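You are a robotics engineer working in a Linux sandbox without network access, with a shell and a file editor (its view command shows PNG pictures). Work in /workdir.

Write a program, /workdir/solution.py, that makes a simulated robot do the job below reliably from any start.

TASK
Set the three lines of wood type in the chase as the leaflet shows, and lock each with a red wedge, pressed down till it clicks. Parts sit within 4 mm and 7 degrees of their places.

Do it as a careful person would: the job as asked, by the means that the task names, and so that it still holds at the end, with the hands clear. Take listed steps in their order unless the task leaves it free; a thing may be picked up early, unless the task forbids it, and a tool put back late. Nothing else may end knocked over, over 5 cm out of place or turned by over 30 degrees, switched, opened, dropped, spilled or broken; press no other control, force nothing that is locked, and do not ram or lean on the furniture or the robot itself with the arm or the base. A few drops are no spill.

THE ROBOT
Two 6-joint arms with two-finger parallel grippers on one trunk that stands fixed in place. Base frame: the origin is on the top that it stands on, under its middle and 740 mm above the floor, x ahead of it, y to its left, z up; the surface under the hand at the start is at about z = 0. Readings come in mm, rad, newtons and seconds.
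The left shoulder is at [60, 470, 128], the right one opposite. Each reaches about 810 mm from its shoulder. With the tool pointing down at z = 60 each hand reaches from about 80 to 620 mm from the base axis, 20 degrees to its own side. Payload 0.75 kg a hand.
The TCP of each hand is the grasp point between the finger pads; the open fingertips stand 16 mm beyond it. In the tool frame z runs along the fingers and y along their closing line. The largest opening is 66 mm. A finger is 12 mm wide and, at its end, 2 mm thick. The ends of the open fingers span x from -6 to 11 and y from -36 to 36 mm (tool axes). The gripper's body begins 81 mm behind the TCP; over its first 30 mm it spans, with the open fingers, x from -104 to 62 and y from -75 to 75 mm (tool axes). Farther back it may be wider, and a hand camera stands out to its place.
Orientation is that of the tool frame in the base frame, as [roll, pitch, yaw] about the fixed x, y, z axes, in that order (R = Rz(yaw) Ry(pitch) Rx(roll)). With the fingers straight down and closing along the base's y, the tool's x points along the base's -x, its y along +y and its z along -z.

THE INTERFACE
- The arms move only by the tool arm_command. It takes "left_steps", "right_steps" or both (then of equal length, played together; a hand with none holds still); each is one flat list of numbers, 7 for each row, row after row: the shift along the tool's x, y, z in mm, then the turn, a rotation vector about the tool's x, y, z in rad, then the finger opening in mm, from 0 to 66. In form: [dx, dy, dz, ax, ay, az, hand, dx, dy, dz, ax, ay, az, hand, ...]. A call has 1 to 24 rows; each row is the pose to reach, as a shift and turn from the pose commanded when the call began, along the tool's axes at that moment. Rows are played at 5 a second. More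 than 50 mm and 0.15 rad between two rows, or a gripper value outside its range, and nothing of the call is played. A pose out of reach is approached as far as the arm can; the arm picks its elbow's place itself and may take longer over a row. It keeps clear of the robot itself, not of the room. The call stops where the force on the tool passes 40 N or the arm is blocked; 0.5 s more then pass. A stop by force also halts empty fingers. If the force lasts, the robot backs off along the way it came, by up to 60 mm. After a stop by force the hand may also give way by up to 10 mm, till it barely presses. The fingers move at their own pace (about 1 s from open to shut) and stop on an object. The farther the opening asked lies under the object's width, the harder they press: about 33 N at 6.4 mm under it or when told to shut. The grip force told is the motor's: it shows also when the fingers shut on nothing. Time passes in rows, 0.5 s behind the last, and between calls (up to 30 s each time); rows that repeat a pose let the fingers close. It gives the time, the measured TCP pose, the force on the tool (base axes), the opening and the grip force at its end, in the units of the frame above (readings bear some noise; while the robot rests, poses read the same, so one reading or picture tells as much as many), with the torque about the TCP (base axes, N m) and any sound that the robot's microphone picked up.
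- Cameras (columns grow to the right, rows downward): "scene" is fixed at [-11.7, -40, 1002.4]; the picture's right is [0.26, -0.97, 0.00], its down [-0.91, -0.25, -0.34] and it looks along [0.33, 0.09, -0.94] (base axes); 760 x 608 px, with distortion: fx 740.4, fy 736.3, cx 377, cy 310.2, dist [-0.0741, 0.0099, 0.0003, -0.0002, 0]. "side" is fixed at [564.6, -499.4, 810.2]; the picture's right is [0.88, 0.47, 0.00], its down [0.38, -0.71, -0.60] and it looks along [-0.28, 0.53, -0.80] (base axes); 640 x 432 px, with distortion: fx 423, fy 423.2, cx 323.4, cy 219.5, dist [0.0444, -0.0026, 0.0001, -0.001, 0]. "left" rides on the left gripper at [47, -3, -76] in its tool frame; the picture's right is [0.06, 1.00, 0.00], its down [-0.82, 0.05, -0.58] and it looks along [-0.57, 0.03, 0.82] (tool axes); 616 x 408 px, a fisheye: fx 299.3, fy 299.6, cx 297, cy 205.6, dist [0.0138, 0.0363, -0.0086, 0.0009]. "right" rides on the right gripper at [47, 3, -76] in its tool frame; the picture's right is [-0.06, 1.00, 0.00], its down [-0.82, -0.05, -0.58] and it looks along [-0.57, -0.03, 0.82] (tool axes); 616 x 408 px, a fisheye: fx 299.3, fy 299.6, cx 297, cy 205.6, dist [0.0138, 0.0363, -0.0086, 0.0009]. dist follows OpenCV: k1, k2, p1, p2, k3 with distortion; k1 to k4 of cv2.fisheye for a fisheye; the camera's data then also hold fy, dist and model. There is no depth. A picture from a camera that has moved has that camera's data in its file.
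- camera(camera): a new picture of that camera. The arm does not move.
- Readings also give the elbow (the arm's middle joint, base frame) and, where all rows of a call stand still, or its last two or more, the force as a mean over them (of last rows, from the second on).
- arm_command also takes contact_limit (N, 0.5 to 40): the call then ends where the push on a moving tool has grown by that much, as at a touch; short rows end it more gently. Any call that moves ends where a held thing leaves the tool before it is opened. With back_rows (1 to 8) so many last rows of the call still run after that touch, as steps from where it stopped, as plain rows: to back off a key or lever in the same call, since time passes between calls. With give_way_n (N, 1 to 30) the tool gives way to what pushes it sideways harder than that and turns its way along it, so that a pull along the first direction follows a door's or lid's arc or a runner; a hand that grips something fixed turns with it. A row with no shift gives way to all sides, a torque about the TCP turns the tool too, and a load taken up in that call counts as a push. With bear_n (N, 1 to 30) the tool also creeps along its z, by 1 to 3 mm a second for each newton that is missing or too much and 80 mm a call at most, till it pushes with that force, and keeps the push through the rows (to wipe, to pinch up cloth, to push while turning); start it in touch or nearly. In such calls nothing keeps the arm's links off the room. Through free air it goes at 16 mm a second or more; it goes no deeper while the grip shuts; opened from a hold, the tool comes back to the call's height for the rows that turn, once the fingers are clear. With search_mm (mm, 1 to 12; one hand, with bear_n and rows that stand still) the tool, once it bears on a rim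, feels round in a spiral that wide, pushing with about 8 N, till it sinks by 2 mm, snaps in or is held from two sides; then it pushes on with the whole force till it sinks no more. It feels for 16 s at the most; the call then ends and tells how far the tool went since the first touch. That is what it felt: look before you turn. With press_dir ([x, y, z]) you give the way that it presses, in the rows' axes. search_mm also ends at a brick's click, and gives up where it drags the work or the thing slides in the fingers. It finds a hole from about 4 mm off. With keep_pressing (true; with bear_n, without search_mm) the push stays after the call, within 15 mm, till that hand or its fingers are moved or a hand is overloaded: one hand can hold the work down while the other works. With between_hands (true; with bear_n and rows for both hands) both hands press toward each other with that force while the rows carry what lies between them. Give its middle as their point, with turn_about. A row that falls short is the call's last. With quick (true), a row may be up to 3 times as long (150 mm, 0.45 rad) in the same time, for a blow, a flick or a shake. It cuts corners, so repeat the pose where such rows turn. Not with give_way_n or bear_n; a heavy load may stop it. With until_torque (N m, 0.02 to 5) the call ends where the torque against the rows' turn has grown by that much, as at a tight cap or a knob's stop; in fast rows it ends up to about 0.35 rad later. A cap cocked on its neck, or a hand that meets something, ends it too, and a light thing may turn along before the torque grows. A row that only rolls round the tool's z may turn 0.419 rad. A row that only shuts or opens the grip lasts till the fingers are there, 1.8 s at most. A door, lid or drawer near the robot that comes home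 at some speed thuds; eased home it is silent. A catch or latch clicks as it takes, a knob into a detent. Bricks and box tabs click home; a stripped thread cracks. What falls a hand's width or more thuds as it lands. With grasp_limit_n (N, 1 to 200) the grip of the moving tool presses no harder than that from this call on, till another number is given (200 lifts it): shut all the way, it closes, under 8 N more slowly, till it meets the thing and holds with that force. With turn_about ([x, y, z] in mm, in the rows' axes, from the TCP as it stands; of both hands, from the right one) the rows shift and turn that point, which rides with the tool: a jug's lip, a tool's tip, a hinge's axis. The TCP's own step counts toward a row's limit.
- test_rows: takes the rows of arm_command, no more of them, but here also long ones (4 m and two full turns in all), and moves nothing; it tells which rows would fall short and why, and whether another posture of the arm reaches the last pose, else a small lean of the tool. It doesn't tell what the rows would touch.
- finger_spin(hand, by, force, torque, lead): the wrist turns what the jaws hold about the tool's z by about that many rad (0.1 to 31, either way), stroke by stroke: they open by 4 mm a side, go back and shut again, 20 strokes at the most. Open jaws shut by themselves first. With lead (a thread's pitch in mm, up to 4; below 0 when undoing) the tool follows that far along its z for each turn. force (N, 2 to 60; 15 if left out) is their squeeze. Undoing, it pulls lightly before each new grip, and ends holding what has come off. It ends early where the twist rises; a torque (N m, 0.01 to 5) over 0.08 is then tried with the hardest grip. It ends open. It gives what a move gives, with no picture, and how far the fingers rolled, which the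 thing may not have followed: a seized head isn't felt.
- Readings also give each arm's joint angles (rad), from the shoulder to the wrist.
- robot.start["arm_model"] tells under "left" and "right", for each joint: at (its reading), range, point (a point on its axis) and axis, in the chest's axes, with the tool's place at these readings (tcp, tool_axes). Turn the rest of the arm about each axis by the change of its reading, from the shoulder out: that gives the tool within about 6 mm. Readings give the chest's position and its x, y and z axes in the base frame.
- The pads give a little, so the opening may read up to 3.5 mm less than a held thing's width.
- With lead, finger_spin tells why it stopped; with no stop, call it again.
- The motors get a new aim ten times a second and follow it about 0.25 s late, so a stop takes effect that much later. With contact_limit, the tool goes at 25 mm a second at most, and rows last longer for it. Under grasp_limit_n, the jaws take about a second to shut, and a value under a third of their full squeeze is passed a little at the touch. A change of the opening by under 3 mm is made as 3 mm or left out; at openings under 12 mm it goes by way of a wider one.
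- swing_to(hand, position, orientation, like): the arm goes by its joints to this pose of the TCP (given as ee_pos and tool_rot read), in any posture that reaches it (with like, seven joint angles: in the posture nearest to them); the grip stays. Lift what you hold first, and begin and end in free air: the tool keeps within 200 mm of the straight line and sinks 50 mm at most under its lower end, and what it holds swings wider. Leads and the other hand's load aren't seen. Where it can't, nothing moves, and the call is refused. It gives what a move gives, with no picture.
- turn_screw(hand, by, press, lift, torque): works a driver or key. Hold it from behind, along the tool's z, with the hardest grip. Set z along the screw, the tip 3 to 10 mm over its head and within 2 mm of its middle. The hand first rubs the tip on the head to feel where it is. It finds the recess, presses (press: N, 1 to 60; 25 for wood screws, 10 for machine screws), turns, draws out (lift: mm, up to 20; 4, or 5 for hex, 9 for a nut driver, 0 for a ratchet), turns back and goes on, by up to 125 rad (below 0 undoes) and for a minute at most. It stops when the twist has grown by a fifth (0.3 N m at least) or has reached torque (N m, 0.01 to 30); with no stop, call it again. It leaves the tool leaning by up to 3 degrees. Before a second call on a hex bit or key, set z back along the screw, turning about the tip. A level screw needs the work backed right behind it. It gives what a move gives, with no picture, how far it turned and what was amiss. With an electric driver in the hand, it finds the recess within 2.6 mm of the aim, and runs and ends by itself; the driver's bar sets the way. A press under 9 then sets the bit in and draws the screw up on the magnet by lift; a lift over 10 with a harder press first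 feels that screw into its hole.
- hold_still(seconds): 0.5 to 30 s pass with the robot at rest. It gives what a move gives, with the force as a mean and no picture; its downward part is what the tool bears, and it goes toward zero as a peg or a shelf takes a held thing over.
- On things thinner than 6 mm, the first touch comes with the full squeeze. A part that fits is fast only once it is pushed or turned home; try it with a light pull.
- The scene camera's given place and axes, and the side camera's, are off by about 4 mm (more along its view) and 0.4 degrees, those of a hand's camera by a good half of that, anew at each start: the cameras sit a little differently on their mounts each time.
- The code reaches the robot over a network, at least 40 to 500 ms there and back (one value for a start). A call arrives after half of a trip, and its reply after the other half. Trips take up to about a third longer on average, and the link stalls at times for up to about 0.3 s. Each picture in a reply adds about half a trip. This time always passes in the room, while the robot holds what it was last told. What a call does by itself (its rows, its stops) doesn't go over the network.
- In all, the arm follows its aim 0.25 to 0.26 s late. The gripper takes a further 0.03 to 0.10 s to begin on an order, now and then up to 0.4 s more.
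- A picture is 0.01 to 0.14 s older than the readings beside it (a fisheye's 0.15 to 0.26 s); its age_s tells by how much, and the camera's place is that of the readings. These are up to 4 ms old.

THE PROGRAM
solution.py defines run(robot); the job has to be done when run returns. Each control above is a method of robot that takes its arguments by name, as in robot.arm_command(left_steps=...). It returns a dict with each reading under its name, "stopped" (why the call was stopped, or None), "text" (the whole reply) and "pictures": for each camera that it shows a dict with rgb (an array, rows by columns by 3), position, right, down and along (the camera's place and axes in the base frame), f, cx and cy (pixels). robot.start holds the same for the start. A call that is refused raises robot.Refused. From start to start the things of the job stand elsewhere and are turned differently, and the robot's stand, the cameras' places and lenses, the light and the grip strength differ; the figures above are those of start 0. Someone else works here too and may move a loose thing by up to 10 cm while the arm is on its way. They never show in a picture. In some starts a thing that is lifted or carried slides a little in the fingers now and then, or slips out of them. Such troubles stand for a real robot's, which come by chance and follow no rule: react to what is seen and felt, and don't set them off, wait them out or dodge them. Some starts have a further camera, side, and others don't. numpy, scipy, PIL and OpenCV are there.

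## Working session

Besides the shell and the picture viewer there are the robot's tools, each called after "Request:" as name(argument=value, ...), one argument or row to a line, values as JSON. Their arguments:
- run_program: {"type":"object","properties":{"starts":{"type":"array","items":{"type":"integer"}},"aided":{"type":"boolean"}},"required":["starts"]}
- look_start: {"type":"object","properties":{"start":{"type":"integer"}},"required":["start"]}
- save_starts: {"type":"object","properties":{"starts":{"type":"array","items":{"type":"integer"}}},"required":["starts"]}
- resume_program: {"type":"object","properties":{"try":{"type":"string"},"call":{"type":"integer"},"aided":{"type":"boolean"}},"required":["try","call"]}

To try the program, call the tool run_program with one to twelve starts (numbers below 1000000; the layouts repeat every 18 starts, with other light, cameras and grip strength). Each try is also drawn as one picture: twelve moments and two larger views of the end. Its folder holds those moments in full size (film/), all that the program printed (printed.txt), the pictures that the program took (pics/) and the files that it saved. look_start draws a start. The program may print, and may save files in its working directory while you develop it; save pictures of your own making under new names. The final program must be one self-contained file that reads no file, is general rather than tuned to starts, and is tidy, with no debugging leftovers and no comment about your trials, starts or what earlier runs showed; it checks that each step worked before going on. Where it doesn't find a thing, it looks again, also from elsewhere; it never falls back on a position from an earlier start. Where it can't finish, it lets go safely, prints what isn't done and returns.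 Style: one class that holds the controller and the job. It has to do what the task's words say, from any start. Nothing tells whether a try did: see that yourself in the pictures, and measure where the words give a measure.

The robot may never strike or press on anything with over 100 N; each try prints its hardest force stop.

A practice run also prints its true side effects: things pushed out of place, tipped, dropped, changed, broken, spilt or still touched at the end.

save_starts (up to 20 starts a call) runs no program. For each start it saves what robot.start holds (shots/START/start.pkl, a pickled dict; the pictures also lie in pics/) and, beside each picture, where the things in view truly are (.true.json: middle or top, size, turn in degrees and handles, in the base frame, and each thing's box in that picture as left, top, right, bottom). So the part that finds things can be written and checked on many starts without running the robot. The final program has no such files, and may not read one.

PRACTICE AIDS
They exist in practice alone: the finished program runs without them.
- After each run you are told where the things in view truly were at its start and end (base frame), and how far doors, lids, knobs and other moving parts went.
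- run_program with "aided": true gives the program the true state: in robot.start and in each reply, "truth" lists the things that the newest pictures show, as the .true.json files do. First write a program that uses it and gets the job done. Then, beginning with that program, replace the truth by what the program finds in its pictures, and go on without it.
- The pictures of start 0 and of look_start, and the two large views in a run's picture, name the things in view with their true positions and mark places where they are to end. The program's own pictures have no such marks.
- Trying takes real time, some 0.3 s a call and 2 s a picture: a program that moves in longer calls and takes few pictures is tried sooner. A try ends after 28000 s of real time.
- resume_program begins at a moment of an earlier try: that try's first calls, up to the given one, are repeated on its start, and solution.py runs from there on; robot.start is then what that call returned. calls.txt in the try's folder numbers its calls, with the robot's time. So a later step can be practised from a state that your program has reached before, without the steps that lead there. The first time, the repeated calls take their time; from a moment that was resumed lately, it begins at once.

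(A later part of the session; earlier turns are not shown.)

```bash
cd /workdir && sed -n 800,1190p parts/b_class.py
```

```text
            raise RuntimeError(f"the hand did not come over the {part.kind}")
        self.lower(arm, raised(goal, 14), goal)
        self.correct(arm, goal, (2.5, 2.5, 1.8))
        self.set_fingers(arm, width - self.SQUEEZE)
        if not -5 < arm.width - width < 1.5:
            self.set_fingers(arm, opening)
            self.loosen(part, 5 * self.LOOSE)
            raise RuntimeError(f"the fingers missed the {part.kind}")
        start, held = self.place(part), self.between(arm.tool, part)
        square = Rotation.align_vectors([(0, 1, 0)], [held[:3, :3] @ grip[:3, Y]])[0].as_matrix()
        self.restart(part, arm.tool, self.place(arm.tool) @ pose(square @ held[:3, :3], held[:3, 3] * (1, 0, 1)),
                     self.IN_HAND)
        arm.held, arm.source = part, start

    def confirm(self, arm, part, view):
        """Makes sure that a close picture shows the part, and that it is what it was taken for."""
        good = part.sighted or (part.kind == "wedge" and part.parent is self.chase)
        if good and part.kind != "wedge":
            face = self.between(arm.camera, part) @ shift(0, 0, FACE)
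            kind, read = read_block(view, face, 8) or (None, face)
            good = kind == part.kind and (kind == "flower" or read[:3, X] @ face[:3, X] > 0.8)
        if not good:
            self.forget(part)
            self.find_blocks(view, arm.camera)
            raise RuntimeError(f"the {part.kind} is not where it was")

    def tool_for(self, arm, frame):
        """The pose of the tool that brings what it holds to that pose."""
        return frame @ self.between(arm.held, arm.tool)

    def find_in_hand(self, arm):
        """Makes sure that the last picture showed the held part, or else looks for it farther off."""
        if not arm.held.sighted:
            self.loosen(arm.held, 4 * self.IN_HAND)
            self.look(arm)
        return arm.held.sighted

    def let_go(self, arm, parent, level, sigma):
        """Opens the fingers, rises, and looks at how the part has come to rest."""
        part = arm.held
        self.relax(arm)
        frame, arm.held = self.place(part), None
        self.restart(part, parent, resting(part.kind, frame, level), sigma)
        part.levelled, part.outlines = True, []
        self.set_fingers(arm, arm.opening + self.SQUEEZE + 8)
        tool = self.place(arm.tool)
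        self.move(arm, raised(tool, SKYLINE + 12 - self.lowest(arm, tool)))
        self.look(arm)

    def put_down(self, arm, goal):
        """Stands the held part on a free spot."""
        part, level = arm.held, underside(arm.held.kind, goal)
        self.attempt = arm, self.tool_for(arm, goal)
        self.travel(arm, self.tool_for(arm, raised(goal, SKYLINE + 8 - level)))
        self.loosen(part, self.IN_HAND)
        self.look(arm)
        self.find_in_hand(arm)
        if self.room_at(goal[:3, 3], part) < 30:
            raise RuntimeError("a spot is no longer free")
        self.lower(arm, self.tool_for(arm, raised(goal, 5)))
        self.move(arm, self.tool_for(arm, raised(goal, -2.5)), step=3, touching=True)
        self.let_go(arm, None, level, (2, 2, 0.3, 0.01, 0.01, 0.05))
        if not part.sighted:
            self.forget(part)
            raise RuntimeError(f"the {part.kind} did not stay where it was put")

    def free_end(self, slot):
        """Where along its channel the type set before a slot ends."""
        if slot.before is None:
            return HALF_LENGTH
        return self.between(self.chase, slot.before.part)[X, 3] - size_of(slot.before.kind)[X] / 2

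    def insert(self, arm, slot, goal):
        """Lowers the held part into its channel a little short of the slot, and slides it home."""
        part, wedge = arm.held, slot.kind == "wedge"
        turned = spin(Z, 0 if goal[:3, X] @ self.place(self.chase)[:3, X] > 0 else np.pi)

        def tool_at(back, height):
            return self.tool_for(arm, self.place(self.chase) @ shift(-back, 0, height) @ slot.frame @ turned)

        def short():
            if wedge:
                return slot.frame[X, 3] - (self.free_end(slot) - HALF_LENGTH) / 2
            return max(slot.frame[X, 3] + size_of(slot.kind)[X] / 2 - self.free_end(slot), 0) + 3.5

        self.attempt = arm, tool_at(0, 0)
        self.travel(arm, tool_at(short(), SKYLINE + 4))
        self.loosen(part, self.IN_HAND)
        if not self.look_at_chase(arm):
            self.follow_chase(arm)
            self.check_reach(arm, tool_at(0, 0), part)
            self.travel(arm, tool_at(short(), SKYLINE + 4))
            self.look_at_chase(arm)
        if not self.find_in_hand(arm):
            raise RuntimeError(f"the {part.kind} sits askew in the fingers")
        ready = SKYLINE - 4 if wedge else WALL - FLOOR + 3
        self.lower(arm, tool_at(short(), SKYLINE - 1), tool_at(short(), ready + 4))
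        self.loosen(part, 0.2 * self.IN_HAND)
        self.look(arm)
        self.move(arm, tool_at(short(), ready))
        self.correct(arm, tool_at(short(), ready), (1.8, 1.2, 3))
        self.clicked = False
        if wedge:
            self.move(arm, tool_at(short(), 3), step=3.5, touching=True)
            self.push_home(arm, tool_at(short(), 0))
        else:
            self.lower(arm, tool_at(short(), 2), step=3.5, touching=True)
            for push in (2, 4, 6):
                self.move(arm, tool_at(-push, 1), step=2, touching=True)
                if self.between(self.chase, part)[X, 3] > slot.frame[X, 3] - 1.2:
                    break
        slot.part = part
        self.loosen(self.chase, self.LOOSE)
        for other in self.slots:
            if other.line == slot.line and other.part and other is not slot:
                self.loosen(other.part, np.array([0.7, 0.2, 0, 0, 0, 0.01]))
        level = max(underside(part.kind, self.place(part)), FLOOR) if wedge and not self.clicked else FLOOR
        part.tracked = not (wedge and self.clicked)
        self.let_go(arm, self.chase, level, (2, 1, 1.5, 0.02, 0.02, 0.03))

    def push_home(self, arm, tool):
        """Pushes down from a pose, ever harder, till a wedge clicks."""
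        joints = self.solver(arm)
        for depth in range(0, 22, 2):
            if self.clicked or arm.force[Z] > 32:
                return
            self.drive(arm, [joints(raised(tool, -depth))], touching=True)

    def sits_well(self, slot):
        """Whether the last picture shows a slot's block in its place."""
        offset = inv(slot.frame) @ self.between(self.chase, slot.part)
        if slot.kind == "flower" and offset[X, X] < 0:
            offset = offset @ spin(Z, np.pi)
        return slot.part.sighted and (abs(twist_of(offset)) < (3.5, 2.5, 2.5, 0.1, 0.1, 0.1)).all()

    # ------------------------------------------------------------------------------------ the job

    def fixed_view(self, name):
        return make_view(self.robot.camera(camera=name)["pictures"][name])

    def overviews(self):
        """Pictures of the table's middle from one camera after another, each with how unsure its place is."""
        for name, camera in self.fixed_cameras.items():
            yield self.fixed_view(name), camera, 6
        for arm in self.arms:
            if self.view_from(arm, (320, 0, 0), 300):
                yield self.take_picture(arm), arm.camera, 25

    def find_chase(self):
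        for view, camera, doubt in self.overviews():
            plane = inv(self.place(camera)) @ shift(300, 0, 8)
            score, frame = search_chase(view, plane, 180, np.arange(90) * np.pi / 45)
            if score > 0.6:
                self.chase = self.add_body(raised(self.place(camera) @ frame, -8), (doubt, doubt, 0, 0, 0, 0.05))
                return self.observe(view, camera)
        raise RuntimeError("the chase was not found")

    def calibrate(self, arm):
        """Looks at the chase in several postures, which shows the errors of the arm's readings."""
        middle = self.place(self.chase)[:3, 3]
        ahead = np.arctan2(*(middle - arm.stand.base[:3, 3])[[Y, X]])
        good = 0
        self.take_picture(arm)
        for distance, turn in ((230, 0), (190, 0.9), (170, 2.2), (170, -0.9), (170, -2.2), (220, 1.5), (220, -1.5)):
            if good < 5 and self.view_from(arm, middle, distance, ahead + turn + np.array([-0.3, 0, 0.3]), 0.27):
                self.look(arm, sweep=64)
                good += self.chase.sighted
        if good < 2:
            raise RuntimeError(f"the {arm.name} camera does not find the chase")
        arm.calibrated = True

    @staticmethod
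    def tour(arm, offset=0, yaws=np.array([0, -0.4, 0.4])):
        """Views that cover the table on an arm's side."""
        rows = np.arange(190, 540, 80) + offset
        return [Record(arm=arm, point=(x, (y + offset) * arm.side, SKYLINE), yaws=yaws, slant=0.2, near=False)
                for x, y in [(x, 140) for x in rows] + [(x, 370) for x in rows[::-1]]]

    def tour_round(self, point):
        """Views of a place and what lies round it: from above, and then aslant from all sides."""
        views, turns = [], np.arange(12) * np.pi / 6
        for offset in ((0, 0), (70, 0), (-70, 0), (0, 80), (0, -80)):
            views.append((np.r_[point[:2] + offset, SKYLINE], turns, 0.2))
        for distance, turn in itertools.product((0, 60), turns[[0, 3, 6, 9, 1, 4, 7, 10]]):
            views.append((apply(flat(*point[:2], 15, turn), (0, distance, 0)), turn + np.array([0, -0.3, 0.3]), 0.75))
        return [Record(arm=self.nearest_arm(point), point=point, yaws=yaws, slant=slant, near=True)
                for point, yaws, slant in views]

    def survey(self, kind=None):
        """Takes the views that are due: those near a lost part while one is missing, others while all are."""
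        wanted = sum(slot.kind == kind and slot.part is None for slot in self.slots)
        while self.views and len(self.loose(kind)) < (wanted if self.views[0].near else 1):
            view = self.views.pop(0)
            if self.view_from(view.arm, view.point, 230, view.yaws, view.slant):
                self.look(view.arm, fallen=kind if view.near else None, toppled=view.slant > 0.5)

    def loose(self, kind):
        return [part for part in self.parts if part.kind == kind and part.parent is None]

    def nearest_arm(self, point):
        return min(self.arms, key=lambda arm: norm(point - arm.stand.base[:3, 3]))

    def search(self, kind):
        """Gives the loose parts of a kind, those on the chase before all others, and looks for missing ones."""
        if kind in self.lost_at:
            self.views = self.tour_round(self.lost_at.pop(kind)) + [view for view in self.views if not view.near]
        self.survey(kind)
        parts = self.loose(kind)
        if not parts:
            raise LookupError(f"no {kind} was found")
        return [part for part in parts if self.is_in_chase(self.place(part)[:3, 3], 15)] or parts

    def inspect(self, wedge):
        """Looks at a wedge from its ends and sides till it is plain which way up it is."""
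        wedge.outlines, wedge.tracked = [], False
        for turn in (0.5, 0, 1.5, 1, 0.25, 1.25):
            frame = self.place(wedge)
            arm, yaw = self.nearest_arm(frame[:3, 3]), heading(frame) + turn * np.pi
            if not self.view_from(arm, frame[:3, 3], 165, yaw + np.array([0, -0.25, 0.25]), 0.55):
                continue
            self.look(arm)
            if not any(part is wedge for part in self.parts):
                break
            if wedge.outlines:
                fits = fit_wedge(wedge.outlines, frame[:3, 3], heading(frame), self.levels_at(frame[:3, 3]))
                best = fits[0][1]
                rival = next((misfit for misfit, other in fits if other[:3, Z] @ best[:3, Z] < 0.5), np.inf)
                if self.is_in_chase(best[:3, 3]):
                    self.restart(wedge, None, best, 0.4 * self.FALLEN)
                else:
                    self.restart(wedge, None, resting("wedge", best, self.level_under("wedge", best)),
                                 (3, 3, 1, 0.01, 0.01, 0.04))
                if len(wedge.outlines) > 1 and rival - fits[0][0] > 0.3 / len(wedge.outlines):
                    wedge.tracked = True
                    return
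        self.forget(wedge)
        raise RuntimeError("a wedge could not be made out")

    def advance(self, slot):
        """Carries a part one step nearer to sitting in a slot."""
        self.empty_hands()
        for other in reversed(self.slots):
            if other.part and other.line == slot.line and other.frame[X, 3] < slot.frame[X, 3]:
                return self.take_out(other)
        parts = [slot.part] if slot.part else self.search(slot.kind)
        if slot.kind == "wedge" and not slot.part:
            goal = (self.place(self.chase) @ slot.frame)[:3, 3]
            parts = [min(parts, key=lambda part: (not part.tracked, part.seen < 2, norm(self.place(part)[:3, 3] - goal)))]
            if not parts[0].tracked:
                self.inspect(parts[0])
        plans = [(self.plan(part, slot), part) for part in parts]
        plan, part = min(plans, key=lambda pair: pair[0].total + 3 * (pair[1].seen < 2) if pair[0] else np.inf)
        if plan is None:
            raise RuntimeError(f"no arm can take the {slot.kind} to its place")
        self.pick(plan.arm, part, plan.grip)
        slot.part = None
        if plan.slot is None:
            self.put_down(plan.arm, plan.goal)
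        else:
            self.insert(plan.arm, slot, plan.goal)
            if slot.kind == "wedge" and not self.clicked:
                self.press(plan.arm, part)
            slot.done = self.clicked if slot.kind == "wedge" else self.sits_well(slot)
            if not slot.done:
                raise RuntimeError(f"the {slot.kind} did not come to sit in its place")

    def take_out(self, slot):
        """Stands a slot's part aside, to make room in its line."""
        part, solvers, obstacles = slot.part, [self.solver(arm) for arm in self.arms], self.obstacles(slot.part)
        carries = [self.best_carry(part.kind, self.place(part), goal, solvers, obstacles)
                   for goal in self.stands(part, EYE)]
        carry = min(filter(None, carries), key=lambda carry: carry.cost, default=None)
        if carry is None:
            raise RuntimeError(f"there is no room to stand the {part.kind} aside")
        self.pick(carry.arm, part, carry.grip)
        slot.part, slot.done = None, False
        self.put_down(carry.arm, carry.goal)

    def press(self, arm, wedge):
        """Presses a wedge down with the fingertips."""
        top = flat(*apply(self.place(wedge), (0, 0, WEDGE[Z] / 2)), heading(self.place(self.chase)))
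        joints = self.solver(arm)
        goal = min((top @ spin(Y, lean) @ spin(Z, flip) @ spin(Y, np.pi) @ shift(-PAD, 0, -TIP)
                    for lean in (0, -0.15, 0.15, -0.3, 0.3, -0.5, 0.5) for flip in (0, np.pi)),
                   key=lambda tool: self.effort(joints, tool, 15) + abs(joints(tool) - arm.links.q).max())
        self.set_fingers(arm, 14)
        self.move(arm, raised(goal, 5))
        self.correct(arm, raised(goal, 4), (1.5, 2, 2.5))
        self.push_home(arm, goal)
        self.move(arm, raised(goal, 15))
        self.set_fingers(arm, 42)
        self.loosen(wedge, (1, 0.3, 4, 0.02, 0.05, 0.02))
        self.look(arm)

    def persist(self, step, is_done, tries):
        """Repeats a step till it is done, and remembers the poses at which it failed."""
        trouble = None
        for _ in range(tries):
            try:
                self.attempt = None
                if not is_done():
                    step()
            except RuntimeError as error:
                trouble = error
                if self.attempt:
                    self.attempt[0].failed.append(self.attempt[1])
        if not is_done():
            raise trouble or RuntimeError("the steps lead nowhere")

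    def fill(self, slot):
        """Works on a slot till its part sits in it."""
        self.views = [view for offset, turn in ((-40, 1.2), (20, 0), (0, -1.2)) for arm in self.arms
                      for view in self.tour(arm, offset, np.array([0, -0.4, 0.4]) - turn * arm.side)]
        self.persist(lambda: self.advance(slot), lambda: slot.done, 20)

    def audit(self, slots):
        """Looks over the chase. A slot whose block is not seen in its place counts as open again."""
        unseen = [slot for slot in slots if slot.kind != "wedge"]
        for slot in unseen:
            self.loosen(slot.part, self.LOOSE)
        for turn in (0, 1, 0.5, 1.5, 0.25, 1.25):
            if unseen:
                point = np.mean([self.place(slot.part)[:3, 3] for slot in unseen], axis=0)
                yaws = heading(self.place(self.chase)) + np.pi * (turn + 0.5) + np.array([0, -0.4, 0.4])
                if any(self.view_from(arm, point, 185, yaws, 0.45) and self.look_at_chase(arm)
                       for arm in sorted(self.arms, key=lambda arm: arm.parked)):
                    unseen = [slot for slot in unseen if not self.sits_well(slot)]
        for slot in unseen:
            slot.done = False

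    def complete(self, slots):
        for _ in range(3):
            for slot in slots:
                self.fill(slot)
            self.audit(slots)
            if all(slot.done for slot in slots):
                return
        raise RuntimeError("the parts do not stay in their places")

    def empty_hands(self):
        """Stands what a failed step has left in a hand on a free spot, the same way up as it was found."""
        for arm in self.arms:
            if arm.held:
                joints, goals = self.solver(arm), self.stands(arm.held, arm.source)
                goals += [] if self.is_in_chase(arm.source[:3, 3]) and goals else [arm.source]
                costs = [self.effort(joints, tool, 38) + self.mistrust(arm, tool)
                         for tool in (self.tool_for(arm, goal) for goal in goals)]
                self.put_down(arm, goals[int(np.argmin(costs))])

    def park_arms(self):
        for arm in self.arms:
            self.persist(lambda: self.park(arm), lambda: arm.parked, 3)

    def prepare(self):
        """Finds the leaflet, the chase and the parts, and calibrates the arms."""
        self.park_arms()
        view, camera = self.fixed_view("scene"), self.fixed_cameras["scene"]
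        self.leaflet_y = search_leaflet(view, self.place(camera))
        self.map_free_spots(view, camera)
        self.persist(self.find_chase, lambda: self.chase is not None, 2)
        for arm in self.arms:
            self.persist(lambda: self.calibrate(arm), lambda: arm.calibrated, 2)
            self.views = self.tour(arm)
            self.persist(self.survey, lambda: not self.views, 4)
        self.map_board_spots()

    def let_all_go(self):
        self.persist(self.empty_hands, lambda: not any(arm.held for arm in self.arms), 8)

    def set_type(self):
        self.prepare()
        self.complete([slot for slot in self.slots if slot.kind != "wedge"])
        self.complete(self.slots)

    def run(self):
        for stage in (self.set_type, self.let_all_go, self.park_arms):
            try:
                stage()
            except (RuntimeError, LookupError, self.robot.Refused) as error:
                print("Stopped:", error)
        for slot in self.slots:
            if not slot.done:
                print(f"Not done: the {slot.kind} of line {slot.line}.")


def run(robot):
    Typesetter(robot).run()
```

```bash
cd /workdir && cat parts/z_dev.py; cat tr.sh show.sh mk.sh res.sh; ls runs/016_start149
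```

```text
# ================================ development wrapper ================================
import pickle as _pk, time as _tm, traceback as _tb
np.set_printoptions(precision=1, suppress=True, linewidth=220)
DEV = Record(log=[], truth=None, t=0, n=0, job=None, stop_after=99, verbose=True, lines=[], echo=False)
class _Rec:
    def __init__(s, robot):
        s.r = robot; s.start = robot.start; s.Refused = robot.Refused; s.keep('start', {}, robot.start)
    def keep(s, name, k, r):
        c = dict(r); c['pictures'] = {n: {a: b for a, b in p.items() if a != 'rgb'} for n, p in (r.get('pictures') or {}).items()}
        DEV.log.append((name, k, c)); DEV.n = len(DEV.log) - 1
        if r.get('truth'): DEV.truth = r['truth']
        DEV.t = r.get('time', DEV.t)
        if name == 'arm_command':
            DEV.last = r
            extra = [l for l in r['text'].split('\n') if not l.startswith(('left_', 'right_', 'time', 'chest', 'left joints', 'right joints', 'stops so far', 'stopped in'))]
            if r['stopped'] or extra: say('   !!', r['stopped'], extra)
    def __getattr__(s, name):
        def f(**k):
            r = getattr(s.r, name)(**k); s.keep(name, k, r); return r
        return f
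def say(*a):
    DEV.lines.append(' '.join(['[%d %.0fs]' % (DEV.n, DEV.t)] + [str(x) for x in a]))
    if DEV.echo: print(DEV.lines[-1])
def _deg(t): return np.r_[t[:3], np.degrees(t[3:])]
def _wrap(name, before=None, after=None):
    f = getattr(Typesetter, name)
    def g(self, *a, **k):
        if before: before(self, *a, **k)
        try: r = f(self, *a, **k)
        except RuntimeError as e:
            if not getattr(e, 'told', 0): say('   XX', name, e); e.told = 1
            raise
        if after: after(self, r, *a, **k)
        return r
    setattr(Typesetter, name, g)
def _truth(job):
    if not DEV.truth: return
    ch = [t for t in DEV.truth if 'chase' in t['name']]
    if not ch: return
    G = flat(*ch[0]['centre'][:2], 0, np.radians(ch[0]['yaw'])) @ inv(job.place(job.chase)); out = []
    for p in job.parts:
        F = G @ job.place(p); ts = [t for t in DEV.truth if (' %s ' % p.kind.lower()) in ' ' + t['name'] and norm(F[:3, 3] - t['centre']) < 25]
        out.append('%s%s%s' % (p.kind, (np.r_[F[:3, 3] - ts[0]['centre'], (np.degrees(heading(F)) - ts[0]['yaw'] + 90) % 180 - 90]) if ts else '@' + str(F[:3, 3].round()), '%d%s' % (p.seen, 'L' * p.levelled)))
    say('map', ' '.join(out))
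def _after_move(self, r, arm, *goals, **k):
    if DEV.verbose: say('    move', 'T' * k.get('touching', 0), 'err', -self.tip_error(arm, goals[-1]), 'F', np.array(DEV.last[arm.name + '_ft_force']), 'w', arm.width)
def _before_look(self, arm, *a, **k):
    DEV.pre = (self.place(arm.tool), self.between(arm.tool, self.chase), self.between(arm.tool, arm.held) if arm.held else None)
def _after_look(self, view, arm, *a, **k):
    if not DEV.verbose: return
    d = _deg(twist_of(DEV.pre[1] @ self.between(self.chase, arm.tool)))
    say('    look', arm.name[0], 'chase' * bool(self.chase.sighted), ''.join(p.kind[0] for p in self.parts if p.sighted), 'miss:' + ''.join(p.kind[0] for p in self.parts if getattr(p, 'expected', 0) and not p.sighted), 'dtool', d,
        ('hand', _deg(twist_of(inv(DEV.pre[2]) @ self.between(arm.tool, arm.held)))) if arm.held else '')
def _after_insert(self, r, arm, slot, goal):
    o = inv(slot.frame) @ self.between(self.chase, slot.part)
    if o[0, 0] < 0: o = o @ spin(Z, np.pi)
    say('  placed', slot.kind, _deg(twist_of(o)), slot.part.sighted, 'chase', self.place(self.chase)[:2, 3], round(np.degrees(heading(self.place(self.chase))), 1))
def _before_fill(self, slot):
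    if sum(s.done for s in self.slots) >= DEV.stop_after: raise RuntimeError('dev stop')
    if not slot.done: say('FILL', slot.line, slot.kind)
def _lean(F): return round(np.degrees(np.arccos(min(1, -F[2, 2]))))
_wrap('move', after=_after_move); _wrap('look', _before_look, _after_look); _wrap('insert', after=_after_insert)
_wrap('fill', _before_fill); _wrap('advance'); _wrap('map_board_spots', after=lambda s, r, *a, **k: (_truth(s), say('parts', ' '.join(sorted(p.kind for p in s.parts)), 'leaflet', s.leaflet_y)))
_wrap('swing', after=lambda s, r, arm, goal, *a: DEV.verbose and say('    travel', arm.name[0], goal[:3, 3].round(), 'err', -s.tip_error(arm, goal)))
_wrap('pick', lambda s, arm, part, grip: say('  pick', arm.name, part.kind, s.place(part)[:3, 3].round(), 'up %.1f' % s.place(part)[2, 2], 'lean', _lean(s.place(part) @ grip)),
      lambda s, r, arm, part, grip: say('  held w', arm.width, _deg(twist_of(inv(grip) @ s.between(part, arm.tool)))))
_wrap('put_down', lambda s, arm, goal: say('  put_down', goal[:3, 3].round(), 'up %.1f' % goal[2, 2], 'lean', _lean(s.tool_for(arm, goal))))
_wrap('audit', lambda s, slots: say('AUDIT'), lambda s, r, slots: say('audited', [x.kind for x in slots if not x.done], ' '.join('%s%s' % (x.kind, s.between(s.chase, x.part)[:3, 3] - x.frame[:3, 3]) for x in slots if x.part)))
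_wrap('push_home', after=lambda s, r, arm, tool: say('  pushed', s.clicked, 'F', arm.force, 'err', -s.tip_error(arm, tool)))
_wrap('follow_chase', lambda s, arm: say('  follow_chase')); _wrap('lower')
_wrap('tour_round', lambda s, p: say('  lost', p.round())); _wrap('add_block', after=lambda s, r, v, c, kind, face, sigma: sigma is not s.STANDING and say('  fallen', kind, face[:3, 3], face[2, :3], s.parts[-1].kind, s.place(s.parts[-1])[:3, 3]))
_wrap('forget', lambda s, p: p.seen > 1 and say('   forget', p.kind, s.place(p)[:3, 3].round()))
_wrap('inspect', after=lambda s, r, w: say('  inspected', s.place(w)[:3, 3], 'z', s.place(w)[:3, 2], len(w.outlines)))
_wrap('calibrate', after=lambda s, r, arm: say('calibrated', arm.name, 'fingers', arm.finger_looks, 'mount', s.state[arm.camera.index][:3], 'off', s.state[arm.links.index][:6] * 1e3))
def old_patch(job):
    if hasattr(job.chase, 'kind'): del job.chase.kind
    for a in job.arms: a.trust = .25; a.force = np.zeros(3)
    job.clicked = False
    import base64, zlib
    job.spots += list(SPOTS)
def run(robot):
    t0 = _tm.process_time()
    try:
        if 'RESUME' in globals():
            import base64, zlib
            DEV.job = Typesetter.__new__(Typesetter); vars(DEV.job).update(_pk.loads(zlib.decompress(base64.b64decode(RESUME)))); DEV.job.robot = _Rec(robot); DEV.job.prepare = lambda: None
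            if 'patch' in globals(): patch(DEV.job)
        else: DEV.job = Typesetter(_Rec(robot))
        DEV.job.run()
    except Exception:
        print(_tb.format_exc())
    if DEV.job and DEV.job.chase: _truth(DEV.job)
    say('END done', sum(s.done for s in DEV.job.slots), 'cpu %.0f' % (_tm.process_time() - t0))
    print(DEV.lines[-1], 'troubles', sum(' XX ' in l for l in DEV.lines))
    if type(robot).__name__ not in ('Fake', 'F'): _pk.dump(DEV.log, open('log.pkl', 'wb')); open('dev.txt', 'w').write('\n'.join(DEV.lines) + '\n')
#!/bin/sh
# tr.sh PREFIX: troubles of the runs
for d in /workdir/runs/$1*; do echo "== ${d##*/}"; grep -E "XX|!!|search|follow" $d/dev.txt | grep -v "heard: snap'\]$" | cut -c1-${2:-150} | head -${3:-20}; done
#!/bin/sh
awk -v a=$2 -v b=$3 '{n=substr($1,2)+0} n>=a&&n<=b' /workdir/runs/$1*/dev.txt | cut -c1-${4:-190}
#!/bin/sh
# usage: mk.sh [extra python line]
cd /workdir; cat parts/a_head.py parts/b_class.py > src.py; cat src.py parts/z_dev.py > solution.py; echo "$1" >> solution.py; python3 -m py_compile solution.py
#!/bin/sh
# res.sh RUN N [extra line]: solution.py that continues from checkpoint tmp/ck/RUN_N.pkl
cd /workdir; ./mk.sh "$3"; python3 -c "
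import base64,zlib
print('RESUME=%r'%base64.b64encode(zlib.compress(open('tmp/ck/$1_$2.pkl','rb').read())))" >> solution.py; ls -la solution.py
calls.txt
dev.txt
film
film.png
log.pkl
pics
printed.txt
solution.py
```

```bash
cd /workdir && cat runs/016_start149/printed.txt | head -40; grep -E "placed|FILL|follow|XX|AUDIT|audited|parts" runs/016_start149/dev.txt | cut -c1-170 | head -90
```

```text
[899 2311s] END done 19 cpu 206 troubles 24
[79 200s] parts A A C E E E E F G L P R R T T U flower leaf wedge wedge wedge leaflet -56.0
[79 200s] FILL 1 T
[89 231s]   follow_chase
[102 255s]   placed T [-0.4 -0.  -0.2  0.1  0.6 -0.5] True chase [274.9 -30. ] 179.1
[102 255s] FILL 1 E
[121 297s]   placed E [-0.1  0.  -0.  -0.2  0.1  0.2] True chase [274.8 -29.8] 179.0
[121 297s] FILL 1 A
[136 325s]   placed A [-2.1  0.2 -1.  -0.2  0.  -1.1] True chase [274.5 -29.9] 178.9
[136 325s] FILL 1 R
[152 358s]   placed R [-1.  -0.4 -1.2 -0.7  1.   0. ] True chase [274.  -30.1] 178.8
[152 358s] FILL 1 leaf
[162 391s]   follow_chase
[170 412s]    XX insert the left arm does not reach far enough for the leaf
[196 464s]   placed leaf [ 0.4  0.6 -0.2 -0.   0.1  0.1] True chase [344.1 -46.7] 178.8
[196 464s] FILL 2 flower
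[205 491s]   follow_chase
[218 516s]   placed flower [-0.2 -0.  -0.1 -0.2  0.5 -0.5] True chase [274.5 -30. ] 179.0
[218 516s] FILL 2 G
[227 542s]   follow_chase
[242 572s]   placed G [-1.   0.3  0.2  0.9  0.4  1.4] True chase [343.5 -46. ] 178.9
[242 572s] FILL 2 L
[260 610s]   placed L [-0.7 -0.2 -0.3 -0.9  0.1  0.3] True chase [343.7 -45.9] 178.8
[260 610s] FILL 2 U
[272 645s]   follow_chase
[285 669s]   placed U [-1.8  0.1  0.3 -0.8 -0.  -0.5] True chase [274.1 -29.9] 179.0
[285 669s] FILL 2 E
[309 722s]   placed E [-0.6 -0.   0.1  0.2  0.2  0.3] True chase [273.8 -30.4] 179.1
[309 722s] FILL 3 C
[328 759s]   placed C [ 0.3  0.3  0.4 -0.2  0.4 -0.1] True chase [274.5 -29.9] 179.1
[328 759s] FILL 3 R
[337 786s]   follow_chase
[350 814s]   placed R [-0.2 -0.  -0.9 -0.6  0.7 -0. ] True chase [343.5 -45.9] 178.9
[350 814s] FILL 3 E
[368 850s]   placed E [-1.  -0.5  0.1  0.1  0.1 -0.6] True chase [343.6 -45.6] 178.9
[368 850s] FILL 3 A
[385 883s]   placed A [-2.4 -0.6 -0.5  0.4 -0.3 -0.6] True chase [343.6 -45.7] 178.9
[385 883s] FILL 3 T
[402 917s]   placed T [-0.   0.4 -0.4  0.2 -0.   0.5] True chase [343.7 -45.8] 178.8
[402 917s] FILL 3 E
[418 949s]   placed E [-1.1  0.6  0.   0.2  0.1 -1. ] True chase [343.7 -46.2] 178.9
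[418 949s] AUDIT
[423 965s] audited [] T[ 0.1  0.6 -0.6] E[-0.2  0.4 -0.7] A[-0.3  0.5 -0.2] R[ 0.2  0.3 -0.5] leaf[ 0.2  0.8 -0.5] flower[-0.4 -0.3 -0.8] G[-0.2  0.4 -0.4] L[-0.3  0.2 -0
[423 965s] FILL 1 wedge
[430 989s]    XX inspect a wedge could not be made out
[472 1103s]    XX pick the wedge is not where it was
[505 1195s]    XX pick the wedge is not where it was
[508 1206s]    XX inspect a wedge could not be made out
[539 1294s]   follow_chase
[562 1332s]   placed wedge [-3.2 -3.3 -0.7 -1.1  1.  -0.1] True chase [339.7 -31.4] 178.6
[578 1354s]    XX advance the wedge did not come to sit in its place
[585 1374s]   follow_chase
[599 1400s]   placed wedge [ 0.5  0.1  0.  -0.1  0.   0.1] False chase [273.8 -29.4] 179.0
[599 1400s] FILL 2 wedge
[624 1454s]   placed wedge [-1.5  0.1  0.1 -0.2  0.3 -0.1] False chase [272.9 -29.4] 179.0
[624 1454s] FILL 3 wedge
[629 1474s]    XX inspect a wedge could not be made out
[651 1544s]    XX inspect a wedge could not be made out
[656 1560s]    XX inspect a wedge could not be made out
[674 1615s]    XX inspect a wedge could not be made out
[679 1632s]    XX inspect a wedge could not be made out
[698 1692s]    XX inspect a wedge could not be made out
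[703 1709s]    XX inspect a wedge could not be made out
[725 1779s]    XX inspect a wedge could not be made out
[730 1796s]    XX inspect a wedge could not be made out
[752 1867s]    XX inspect a wedge could not be made out
[757 1883s]    XX inspect a wedge could not be made out
[776 1943s]    XX inspect a wedge could not be made out
[781 1960s]    XX inspect a wedge could not be made out
[803 2030s]    XX inspect a wedge could not be made out
[808 2046s]    XX inspect a wedge could not be made out
[830 2117s]    XX inspect a wedge could not be made out
[835 2134s]    XX inspect a wedge could not be made out
[850 2179s]   follow_chase
[859 2208s]    XX follow_chase the chase is not where it was
[875 2250s]   follow_chase
[890 2280s]   placed wedge [-0.2  0.   0.  -0.1 -0.  -0.1] False chase [345.5 -45.9] 178.6
[890 2280s] AUDIT
[897 2302s] audited [] T[ 0.8  0.6 -0.3] E[ 0.4  0.4 -0.7] A[ 0.2  0.5 -0.2] R[ 0.5  0.6 -0.5] leaf[ 0.5  0.8 -0.5] flower[ 0.5 -0.4 -0.7] G[ 0.3  0.2 -0.7] L[ 0.3 -0.  -
```

View /workdir/runs/016_start149/film.png

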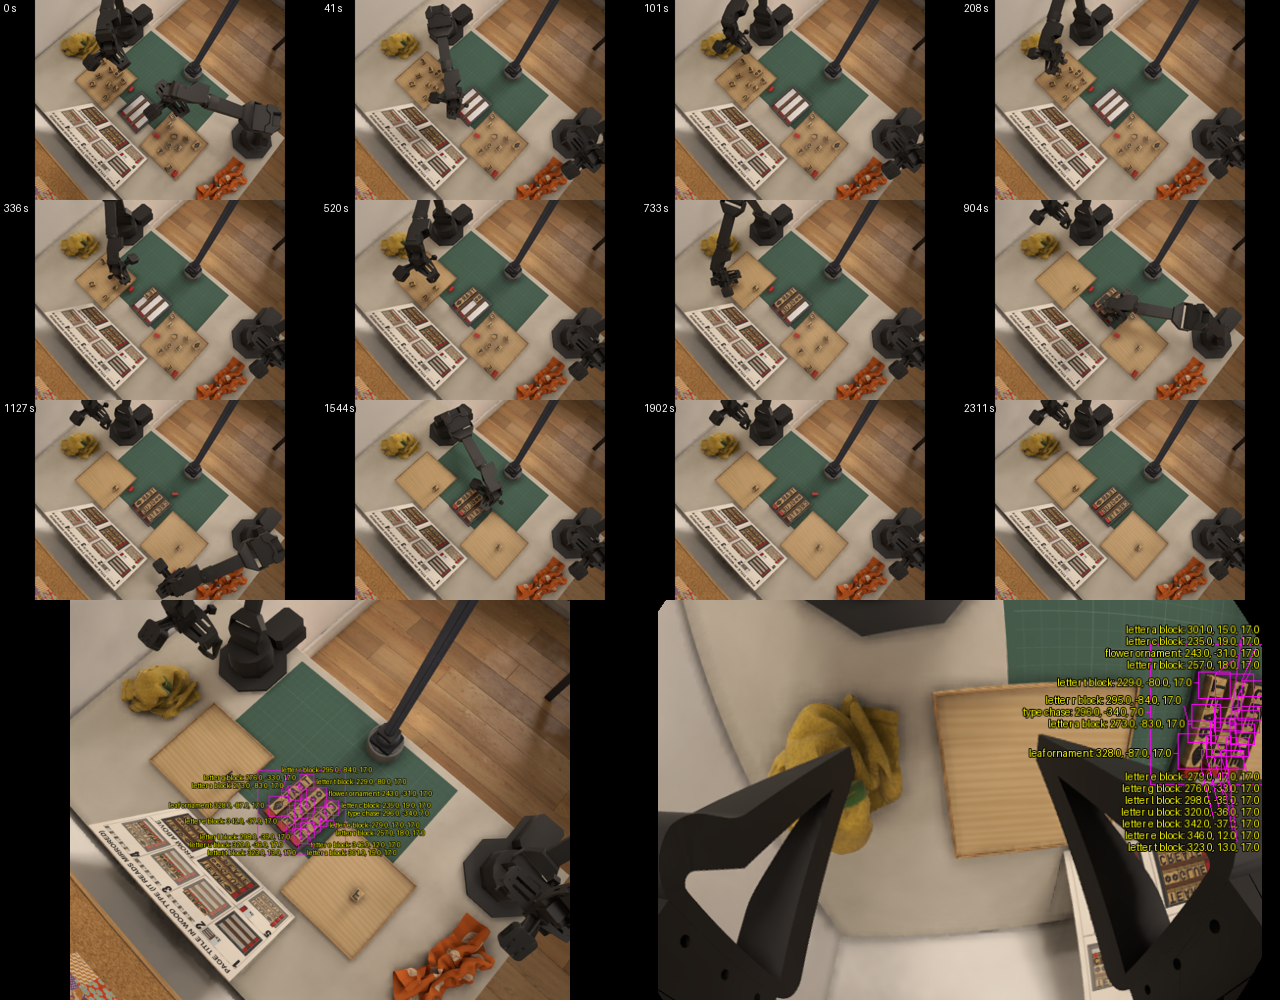

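```bash
cd /workdir && ./show.sh 016_start149 0 104 170; ls runs/016_start149/film; head -20 runs/016_start149/calls.txt
```

```text
[1 4s]     travel r [ 200. -430.  250.] err [ 1.  -1.4  0.9]
[2 9s]     travel l [200. 430. 250.] err [ 0.7  0.6 -1.4]
[6 15s]     travel r [347. -70. 146.] err [-0.5 -0.2 -4.3]
[7 15s]     look r chase  miss: dtool [10.4 -1.6 -0.5 -1.4  1.2  6.8] 
[8 20s]     travel r [360. -63. 108.] err [ 0.5  0.6 -2.9]
[9 20s]     look r chase  miss: dtool [-0.   0.   0.6 -0.1  0.4  0.2] 
[10 26s]     travel r [357. -56.  88.] err [ 0.6  0.3 -2.4]
[11 26s]     look r chase  miss: dtool [ 0.3 -0.4 -0.7  0.4 -0.1 -0.2] 
[13 35s]     travel r [359. -61.  88.] err [ 0.4 -2.  -3.8]
[14 35s]     look r   miss: dtool [ 0. -0.  0.  0. -0.  0.] 
[15 40s]     travel r [355. -62.  88.] err [-0.9 -1.6 -1.2]
[16 40s]     look r   miss: dtool [-0.  0.  0.  0. -0. -0.] 
[18 50s]     travel r [366. -68. 137.] err [-1.1 -0.4  0. ]
[19 50s]     look r   miss: dtool [ 0. -0.  0. -0.  0.  0.] 
[21 58s]     travel r [344. -59. 137.] err [-0.9  0.2 -0.4]
[22 58s]     look r   miss: dtool [-0.  0. -0. -0.  0. -0.] 
[22 58s] calibrated right fingers 4 mount [ 2.1  0.7 -0. ] off [-10.6  -6.7   9.5  25.   12.6  72.1]
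[23 63s]     travel r [ 192. -142.  180.] err [ 0.8 -0.2  0.4]
[24 63s]     look r  wf miss: dtool [ 0.1 -0.4  1.  -0.1  0.1 -0. ] 
[25 67s]     travel r [ 272. -142.  180.] err [-0.2 -0.2  0.5]
[26 67s]     look r  wfRAPT miss: dtool [-0.6 -0.7 -2.5 -0.2 -0.1  0. ] 
[27 73s]     travel r [ 352. -142.  180.] err [ 1.5 -0.5 -0.2]
[28 73s]     look r  PTEU miss: dtool [-0.5 -0.1 -0.4 -0.   0.1 -0. ] 
[29 78s]     travel r [ 431. -143.  180.] err [ 1.  -0.7 -1.3]
[30 78s]     look r  TEUC miss: dtool [ 0.1 -0.1 -0.1 -0.  -0.  -0. ] 
[31 82s]     travel r [ 474. -143.  175.] err [-0.8  0.7  0.6]
[32 82s]     look r  C miss: dtool [-0.1  0.2  0.1 -0.1  0.   0. ] 
[33 87s]     travel r [ 510. -373.  180.] err [ 0.7 -1.  -2.6]
[34 87s]     look r   miss: dtool [-0.  0. -0.  0. -0.  0.] 
[35 92s]     travel r [ 431. -373.  180.] err [-1.2  1.6 -0.2]
[36 92s]     look r  UC miss: dtool [-0.1 -0.5  2.   0.2  0.2  0.2] 
[37 97s]     travel r [ 351. -373.  180.] err [ 0.5 -0.   1. ]
[38 97s]     look r  wRAPTECE miss: dtool [-0.2 -0.6 -0.6  0.1  0.1 -0. ] 
[39 102s]     travel r [ 271. -373.  180.] err [-0.2 -0.4  0.6]
[40 102s]     look r  wfRAECE miss: dtool [-0.3 -0.4 -0.1  0.1  0.2  0. ] 
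[41 106s]     travel r [ 228. -373.  175.] err [ 0.5 -0.3  0.9]
[42 106s]     look r  ATEE miss: dtool [ 0.4 -0.4 -0.1  0.1  0.1  0. ] 
[44 111s]     travel r [ 200. -430.  250.] err [ 0.6 -1.5 -0.6]
[46 117s]     travel l [336. -10. 137.] err [-1.1  1.6 -4.2]
[47 117s]     look l chase  miss:w dtool [-48.4  37.5   8.3   3.   -2.7   5.6] 
[48 122s]     travel l [332. -39. 103.] err [ 0.1  0.3 -3.2]
[49 122s]     look l chase  miss:wR dtool [-1.3  4.6  0.  -2.   0.9  0.6] 
[51 130s]     travel l [372. -37.  85.] err [ 1.  -0.9 -2. ]
[52 130s]     look l chase  miss: dtool [ 5.  -8.3 -7.3 -0.9 -0.4 -1.1] 
[54 139s]     travel l [363. -35.  85.] err [ 0.5  0.8 -3.5]
[55 139s]     look l chase  miss:w dtool [-1.   1.4 -0.3  0.2  0.  -0.1] 
[57 146s]     travel l [337. -62.  85.] err [0.5 0.7 2.8]
[58 146s]     look l chase  miss:TU dtool [ 0.4  0.7  1.1  0.4 -0.4  0.2] 
[58 146s] calibrated left fingers 4 mount [-0.4 -1.  -0.3] off [ 56.7  19.  -23.8 -72.9 -33.7 129.8]
[60 156s]     travel l [226. 128. 175.] err [-1.  -0.6  0.8]
[61 156s]     look l chase ELT miss: dtool [ 2.3  3.  -1.  -0.   0.2  0.1] 
[62 160s]     travel l [271. 142. 180.] err [1.2 0.3 0.3]
[63 160s]     look l chase ELTwlRG miss: dtool [-0.   0.9 -0.1  0.   0.2  0.1] 
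[64 165s]     travel l [351. 142. 180.] err [-0.4 -0.8 -1.7]
[65 165s]     look l chase ELTwRGAF miss: dtool [-1.3  0.9 -0.3 -0.1  0.1  0. ] 
[66 170s]     travel l [430. 143. 180.] err [ 0.5 -1.  -1. ]
[67 170s]     look l chase wGAF miss: dtool [-0.   0.9 -0.4  0.1  0.3  0.1] 
[68 174s]     travel l [509. 143. 180.] err [ 0.7 -0.7 -1.8]
[69 174s]     look l  AE miss: dtool [ 0.   0.2  0.  -0.  -0.   0. ] 
[70 179s]     travel l [509. 373. 180.] err [-0.2  1.1 -6. ]
[71 179s]     look l  Ew miss: dtool [-0.6 -0.  -0.1  0.  -0.  -0.1] 
[72 184s]     travel l [429. 373. 180.] err [-1.1 -0.4 -0.8]
[73 184s]     look l  AEw miss: dtool [-0.1 -0.5 -0.  -0.  -0.1 -0.1] 
[74 189s]     travel l [349. 373. 180.] err [ 0.1 -0.9  0.6]
[75 189s]     look l  LGF miss: dtool [-0.3 -0.2  0.3 -0.  -0.1 -0. ] 
[76 194s]     travel l [269. 373. 180.] err [-1.   0.1 -1. ]
[77 194s]     look l  lRF miss: dtool [-0.5 -0.4  0.  -0.1 -0.   0.1] 
[78 200s]     travel l [223. 387. 175.] err [-0.1  0.5  0.1]
[79 200s]     look l   miss: dtool [-0.  0.  0. -0. -0. -0.] 
[79 200s] parts A A C E E E E F G L P R R T T U flower leaf wedge wedge wedge leaflet -56.0
[79 200s] FILL 1 T
[79 200s]   pick right T [ 363. -276.   18.] up 1.0 lean 0
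[80 204s]     travel l [200. 430. 250.] err [0.7 1.2 1.7]
[82 211s]     travel r [ 364. -279.   58.] err [-1.3 -0.1 -1.1]
[83 211s]     look r  fPTEU miss: dtool [ 0.4  1.2 -0.1 -0.1  0.  -0.1] 
[84 214s]     move  err [ 0.3 -0.8 -1.3] F [2.2 1.6 3.6] w 41.9
[85 216s]   held w 28.8 [-0.7 -0.   2.4  0.  -0.1 -0. ]
[88 231s]     travel r [279. -95.  64.] err [ 1.2 -0.4 -1.3]
[89 231s]     look r  wRT miss: dtool [ 0.1  0.1 -0.3 -0.1 -0.1 -0.1] ('hand', array([ 0.2,  0.2, -0.2,  0.4, -0.3, -0.2]))
[89 231s]   follow_chase
[90 236s]     travel r [352. -48. 189.] err [ 0.9 -0.5 -1.3]
[91 236s]     look r chase wRT miss:w dtool [ 69.4 -20.2   0.8  -0.1  -0.    0.1] ('hand', array([-0.1, -0. ,  0.1,  0.2,  0.3, -0. ]))
[92 243s]     travel r [209. -78.  64.] err [ 1.3  0.7 -0.3]
[93 243s]     look r chase T miss: dtool [ 0.3  0.6  0.8  0.1 -0.   0.1] ('hand', array([ 0.3,  0.1, -0.6,  0.1, -0.5,  0.1]))
[94 246s]     move  err [-0.9  1.4 -0.6] F [1.9 1.8 3.4] w 28.8
[95 246s]     look r chase T miss: dtool [-0.2 -0.1  0.2  0.1  0.1  0.1] ('hand', array([-0.1,  0. ,  0.2,  0.2, -0.3,  0.1]))
[96 248s]     move  err [-0.5  0.2 -0.6] F [1.2 1.9 3.3] w 28.8
[97 249s]     move T err [-0.8  0.1 -0.9] F [0.7 2.1 3.8] w 28.8
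[98 251s]     move T err [-1.5 -0.1 -0.8] F [ 4.   7.5 -1.3] w 28.8
[101 255s]     move  err [-0.1  0.7 -1.1] F [-0.4 -1.6 -4.3] w 37.8
[102 255s]     look r chase T miss: dtool [-0.6 -0.1 -0.  -0.   0.2  0.2] 
[102 255s]   placed T [-0.4 -0.  -0.2  0.1  0.6 -0.5] True chase [274.9 -30. ] 179.1
[102 255s] FILL 1 E
[102 255s]   pick right E [ 368. -356.   17.] up 1.0 lean 0
00_0s.png
01_41s.png
02_101s.png
03_208s.png
04_336s.png
05_520s.png
06_733s.png
07_904s.png
08_1127s.png
09_1544s.png
10_1902s.png
11_2311s.png
1 3.9 s arm_command
2 8.7 s arm_command
3 9.0 s camera
4 9.5 s camera
5 10.1 s camera
6 14.9 s arm_command
7 15.2 s camera
8 20.5 s arm_command
9 20.9 s camera
10 26.5 s arm_command
11 26.9 s camera
12 31.0 s arm_command
13 34.9 s arm_command
14 35.1 s camera
15 40.5 s arm_command
16 40.8 s camera
17 45.7 s arm_command
18 50.1 s arm_command
19 50.4 s camera
20 54.4 s arm_command
```

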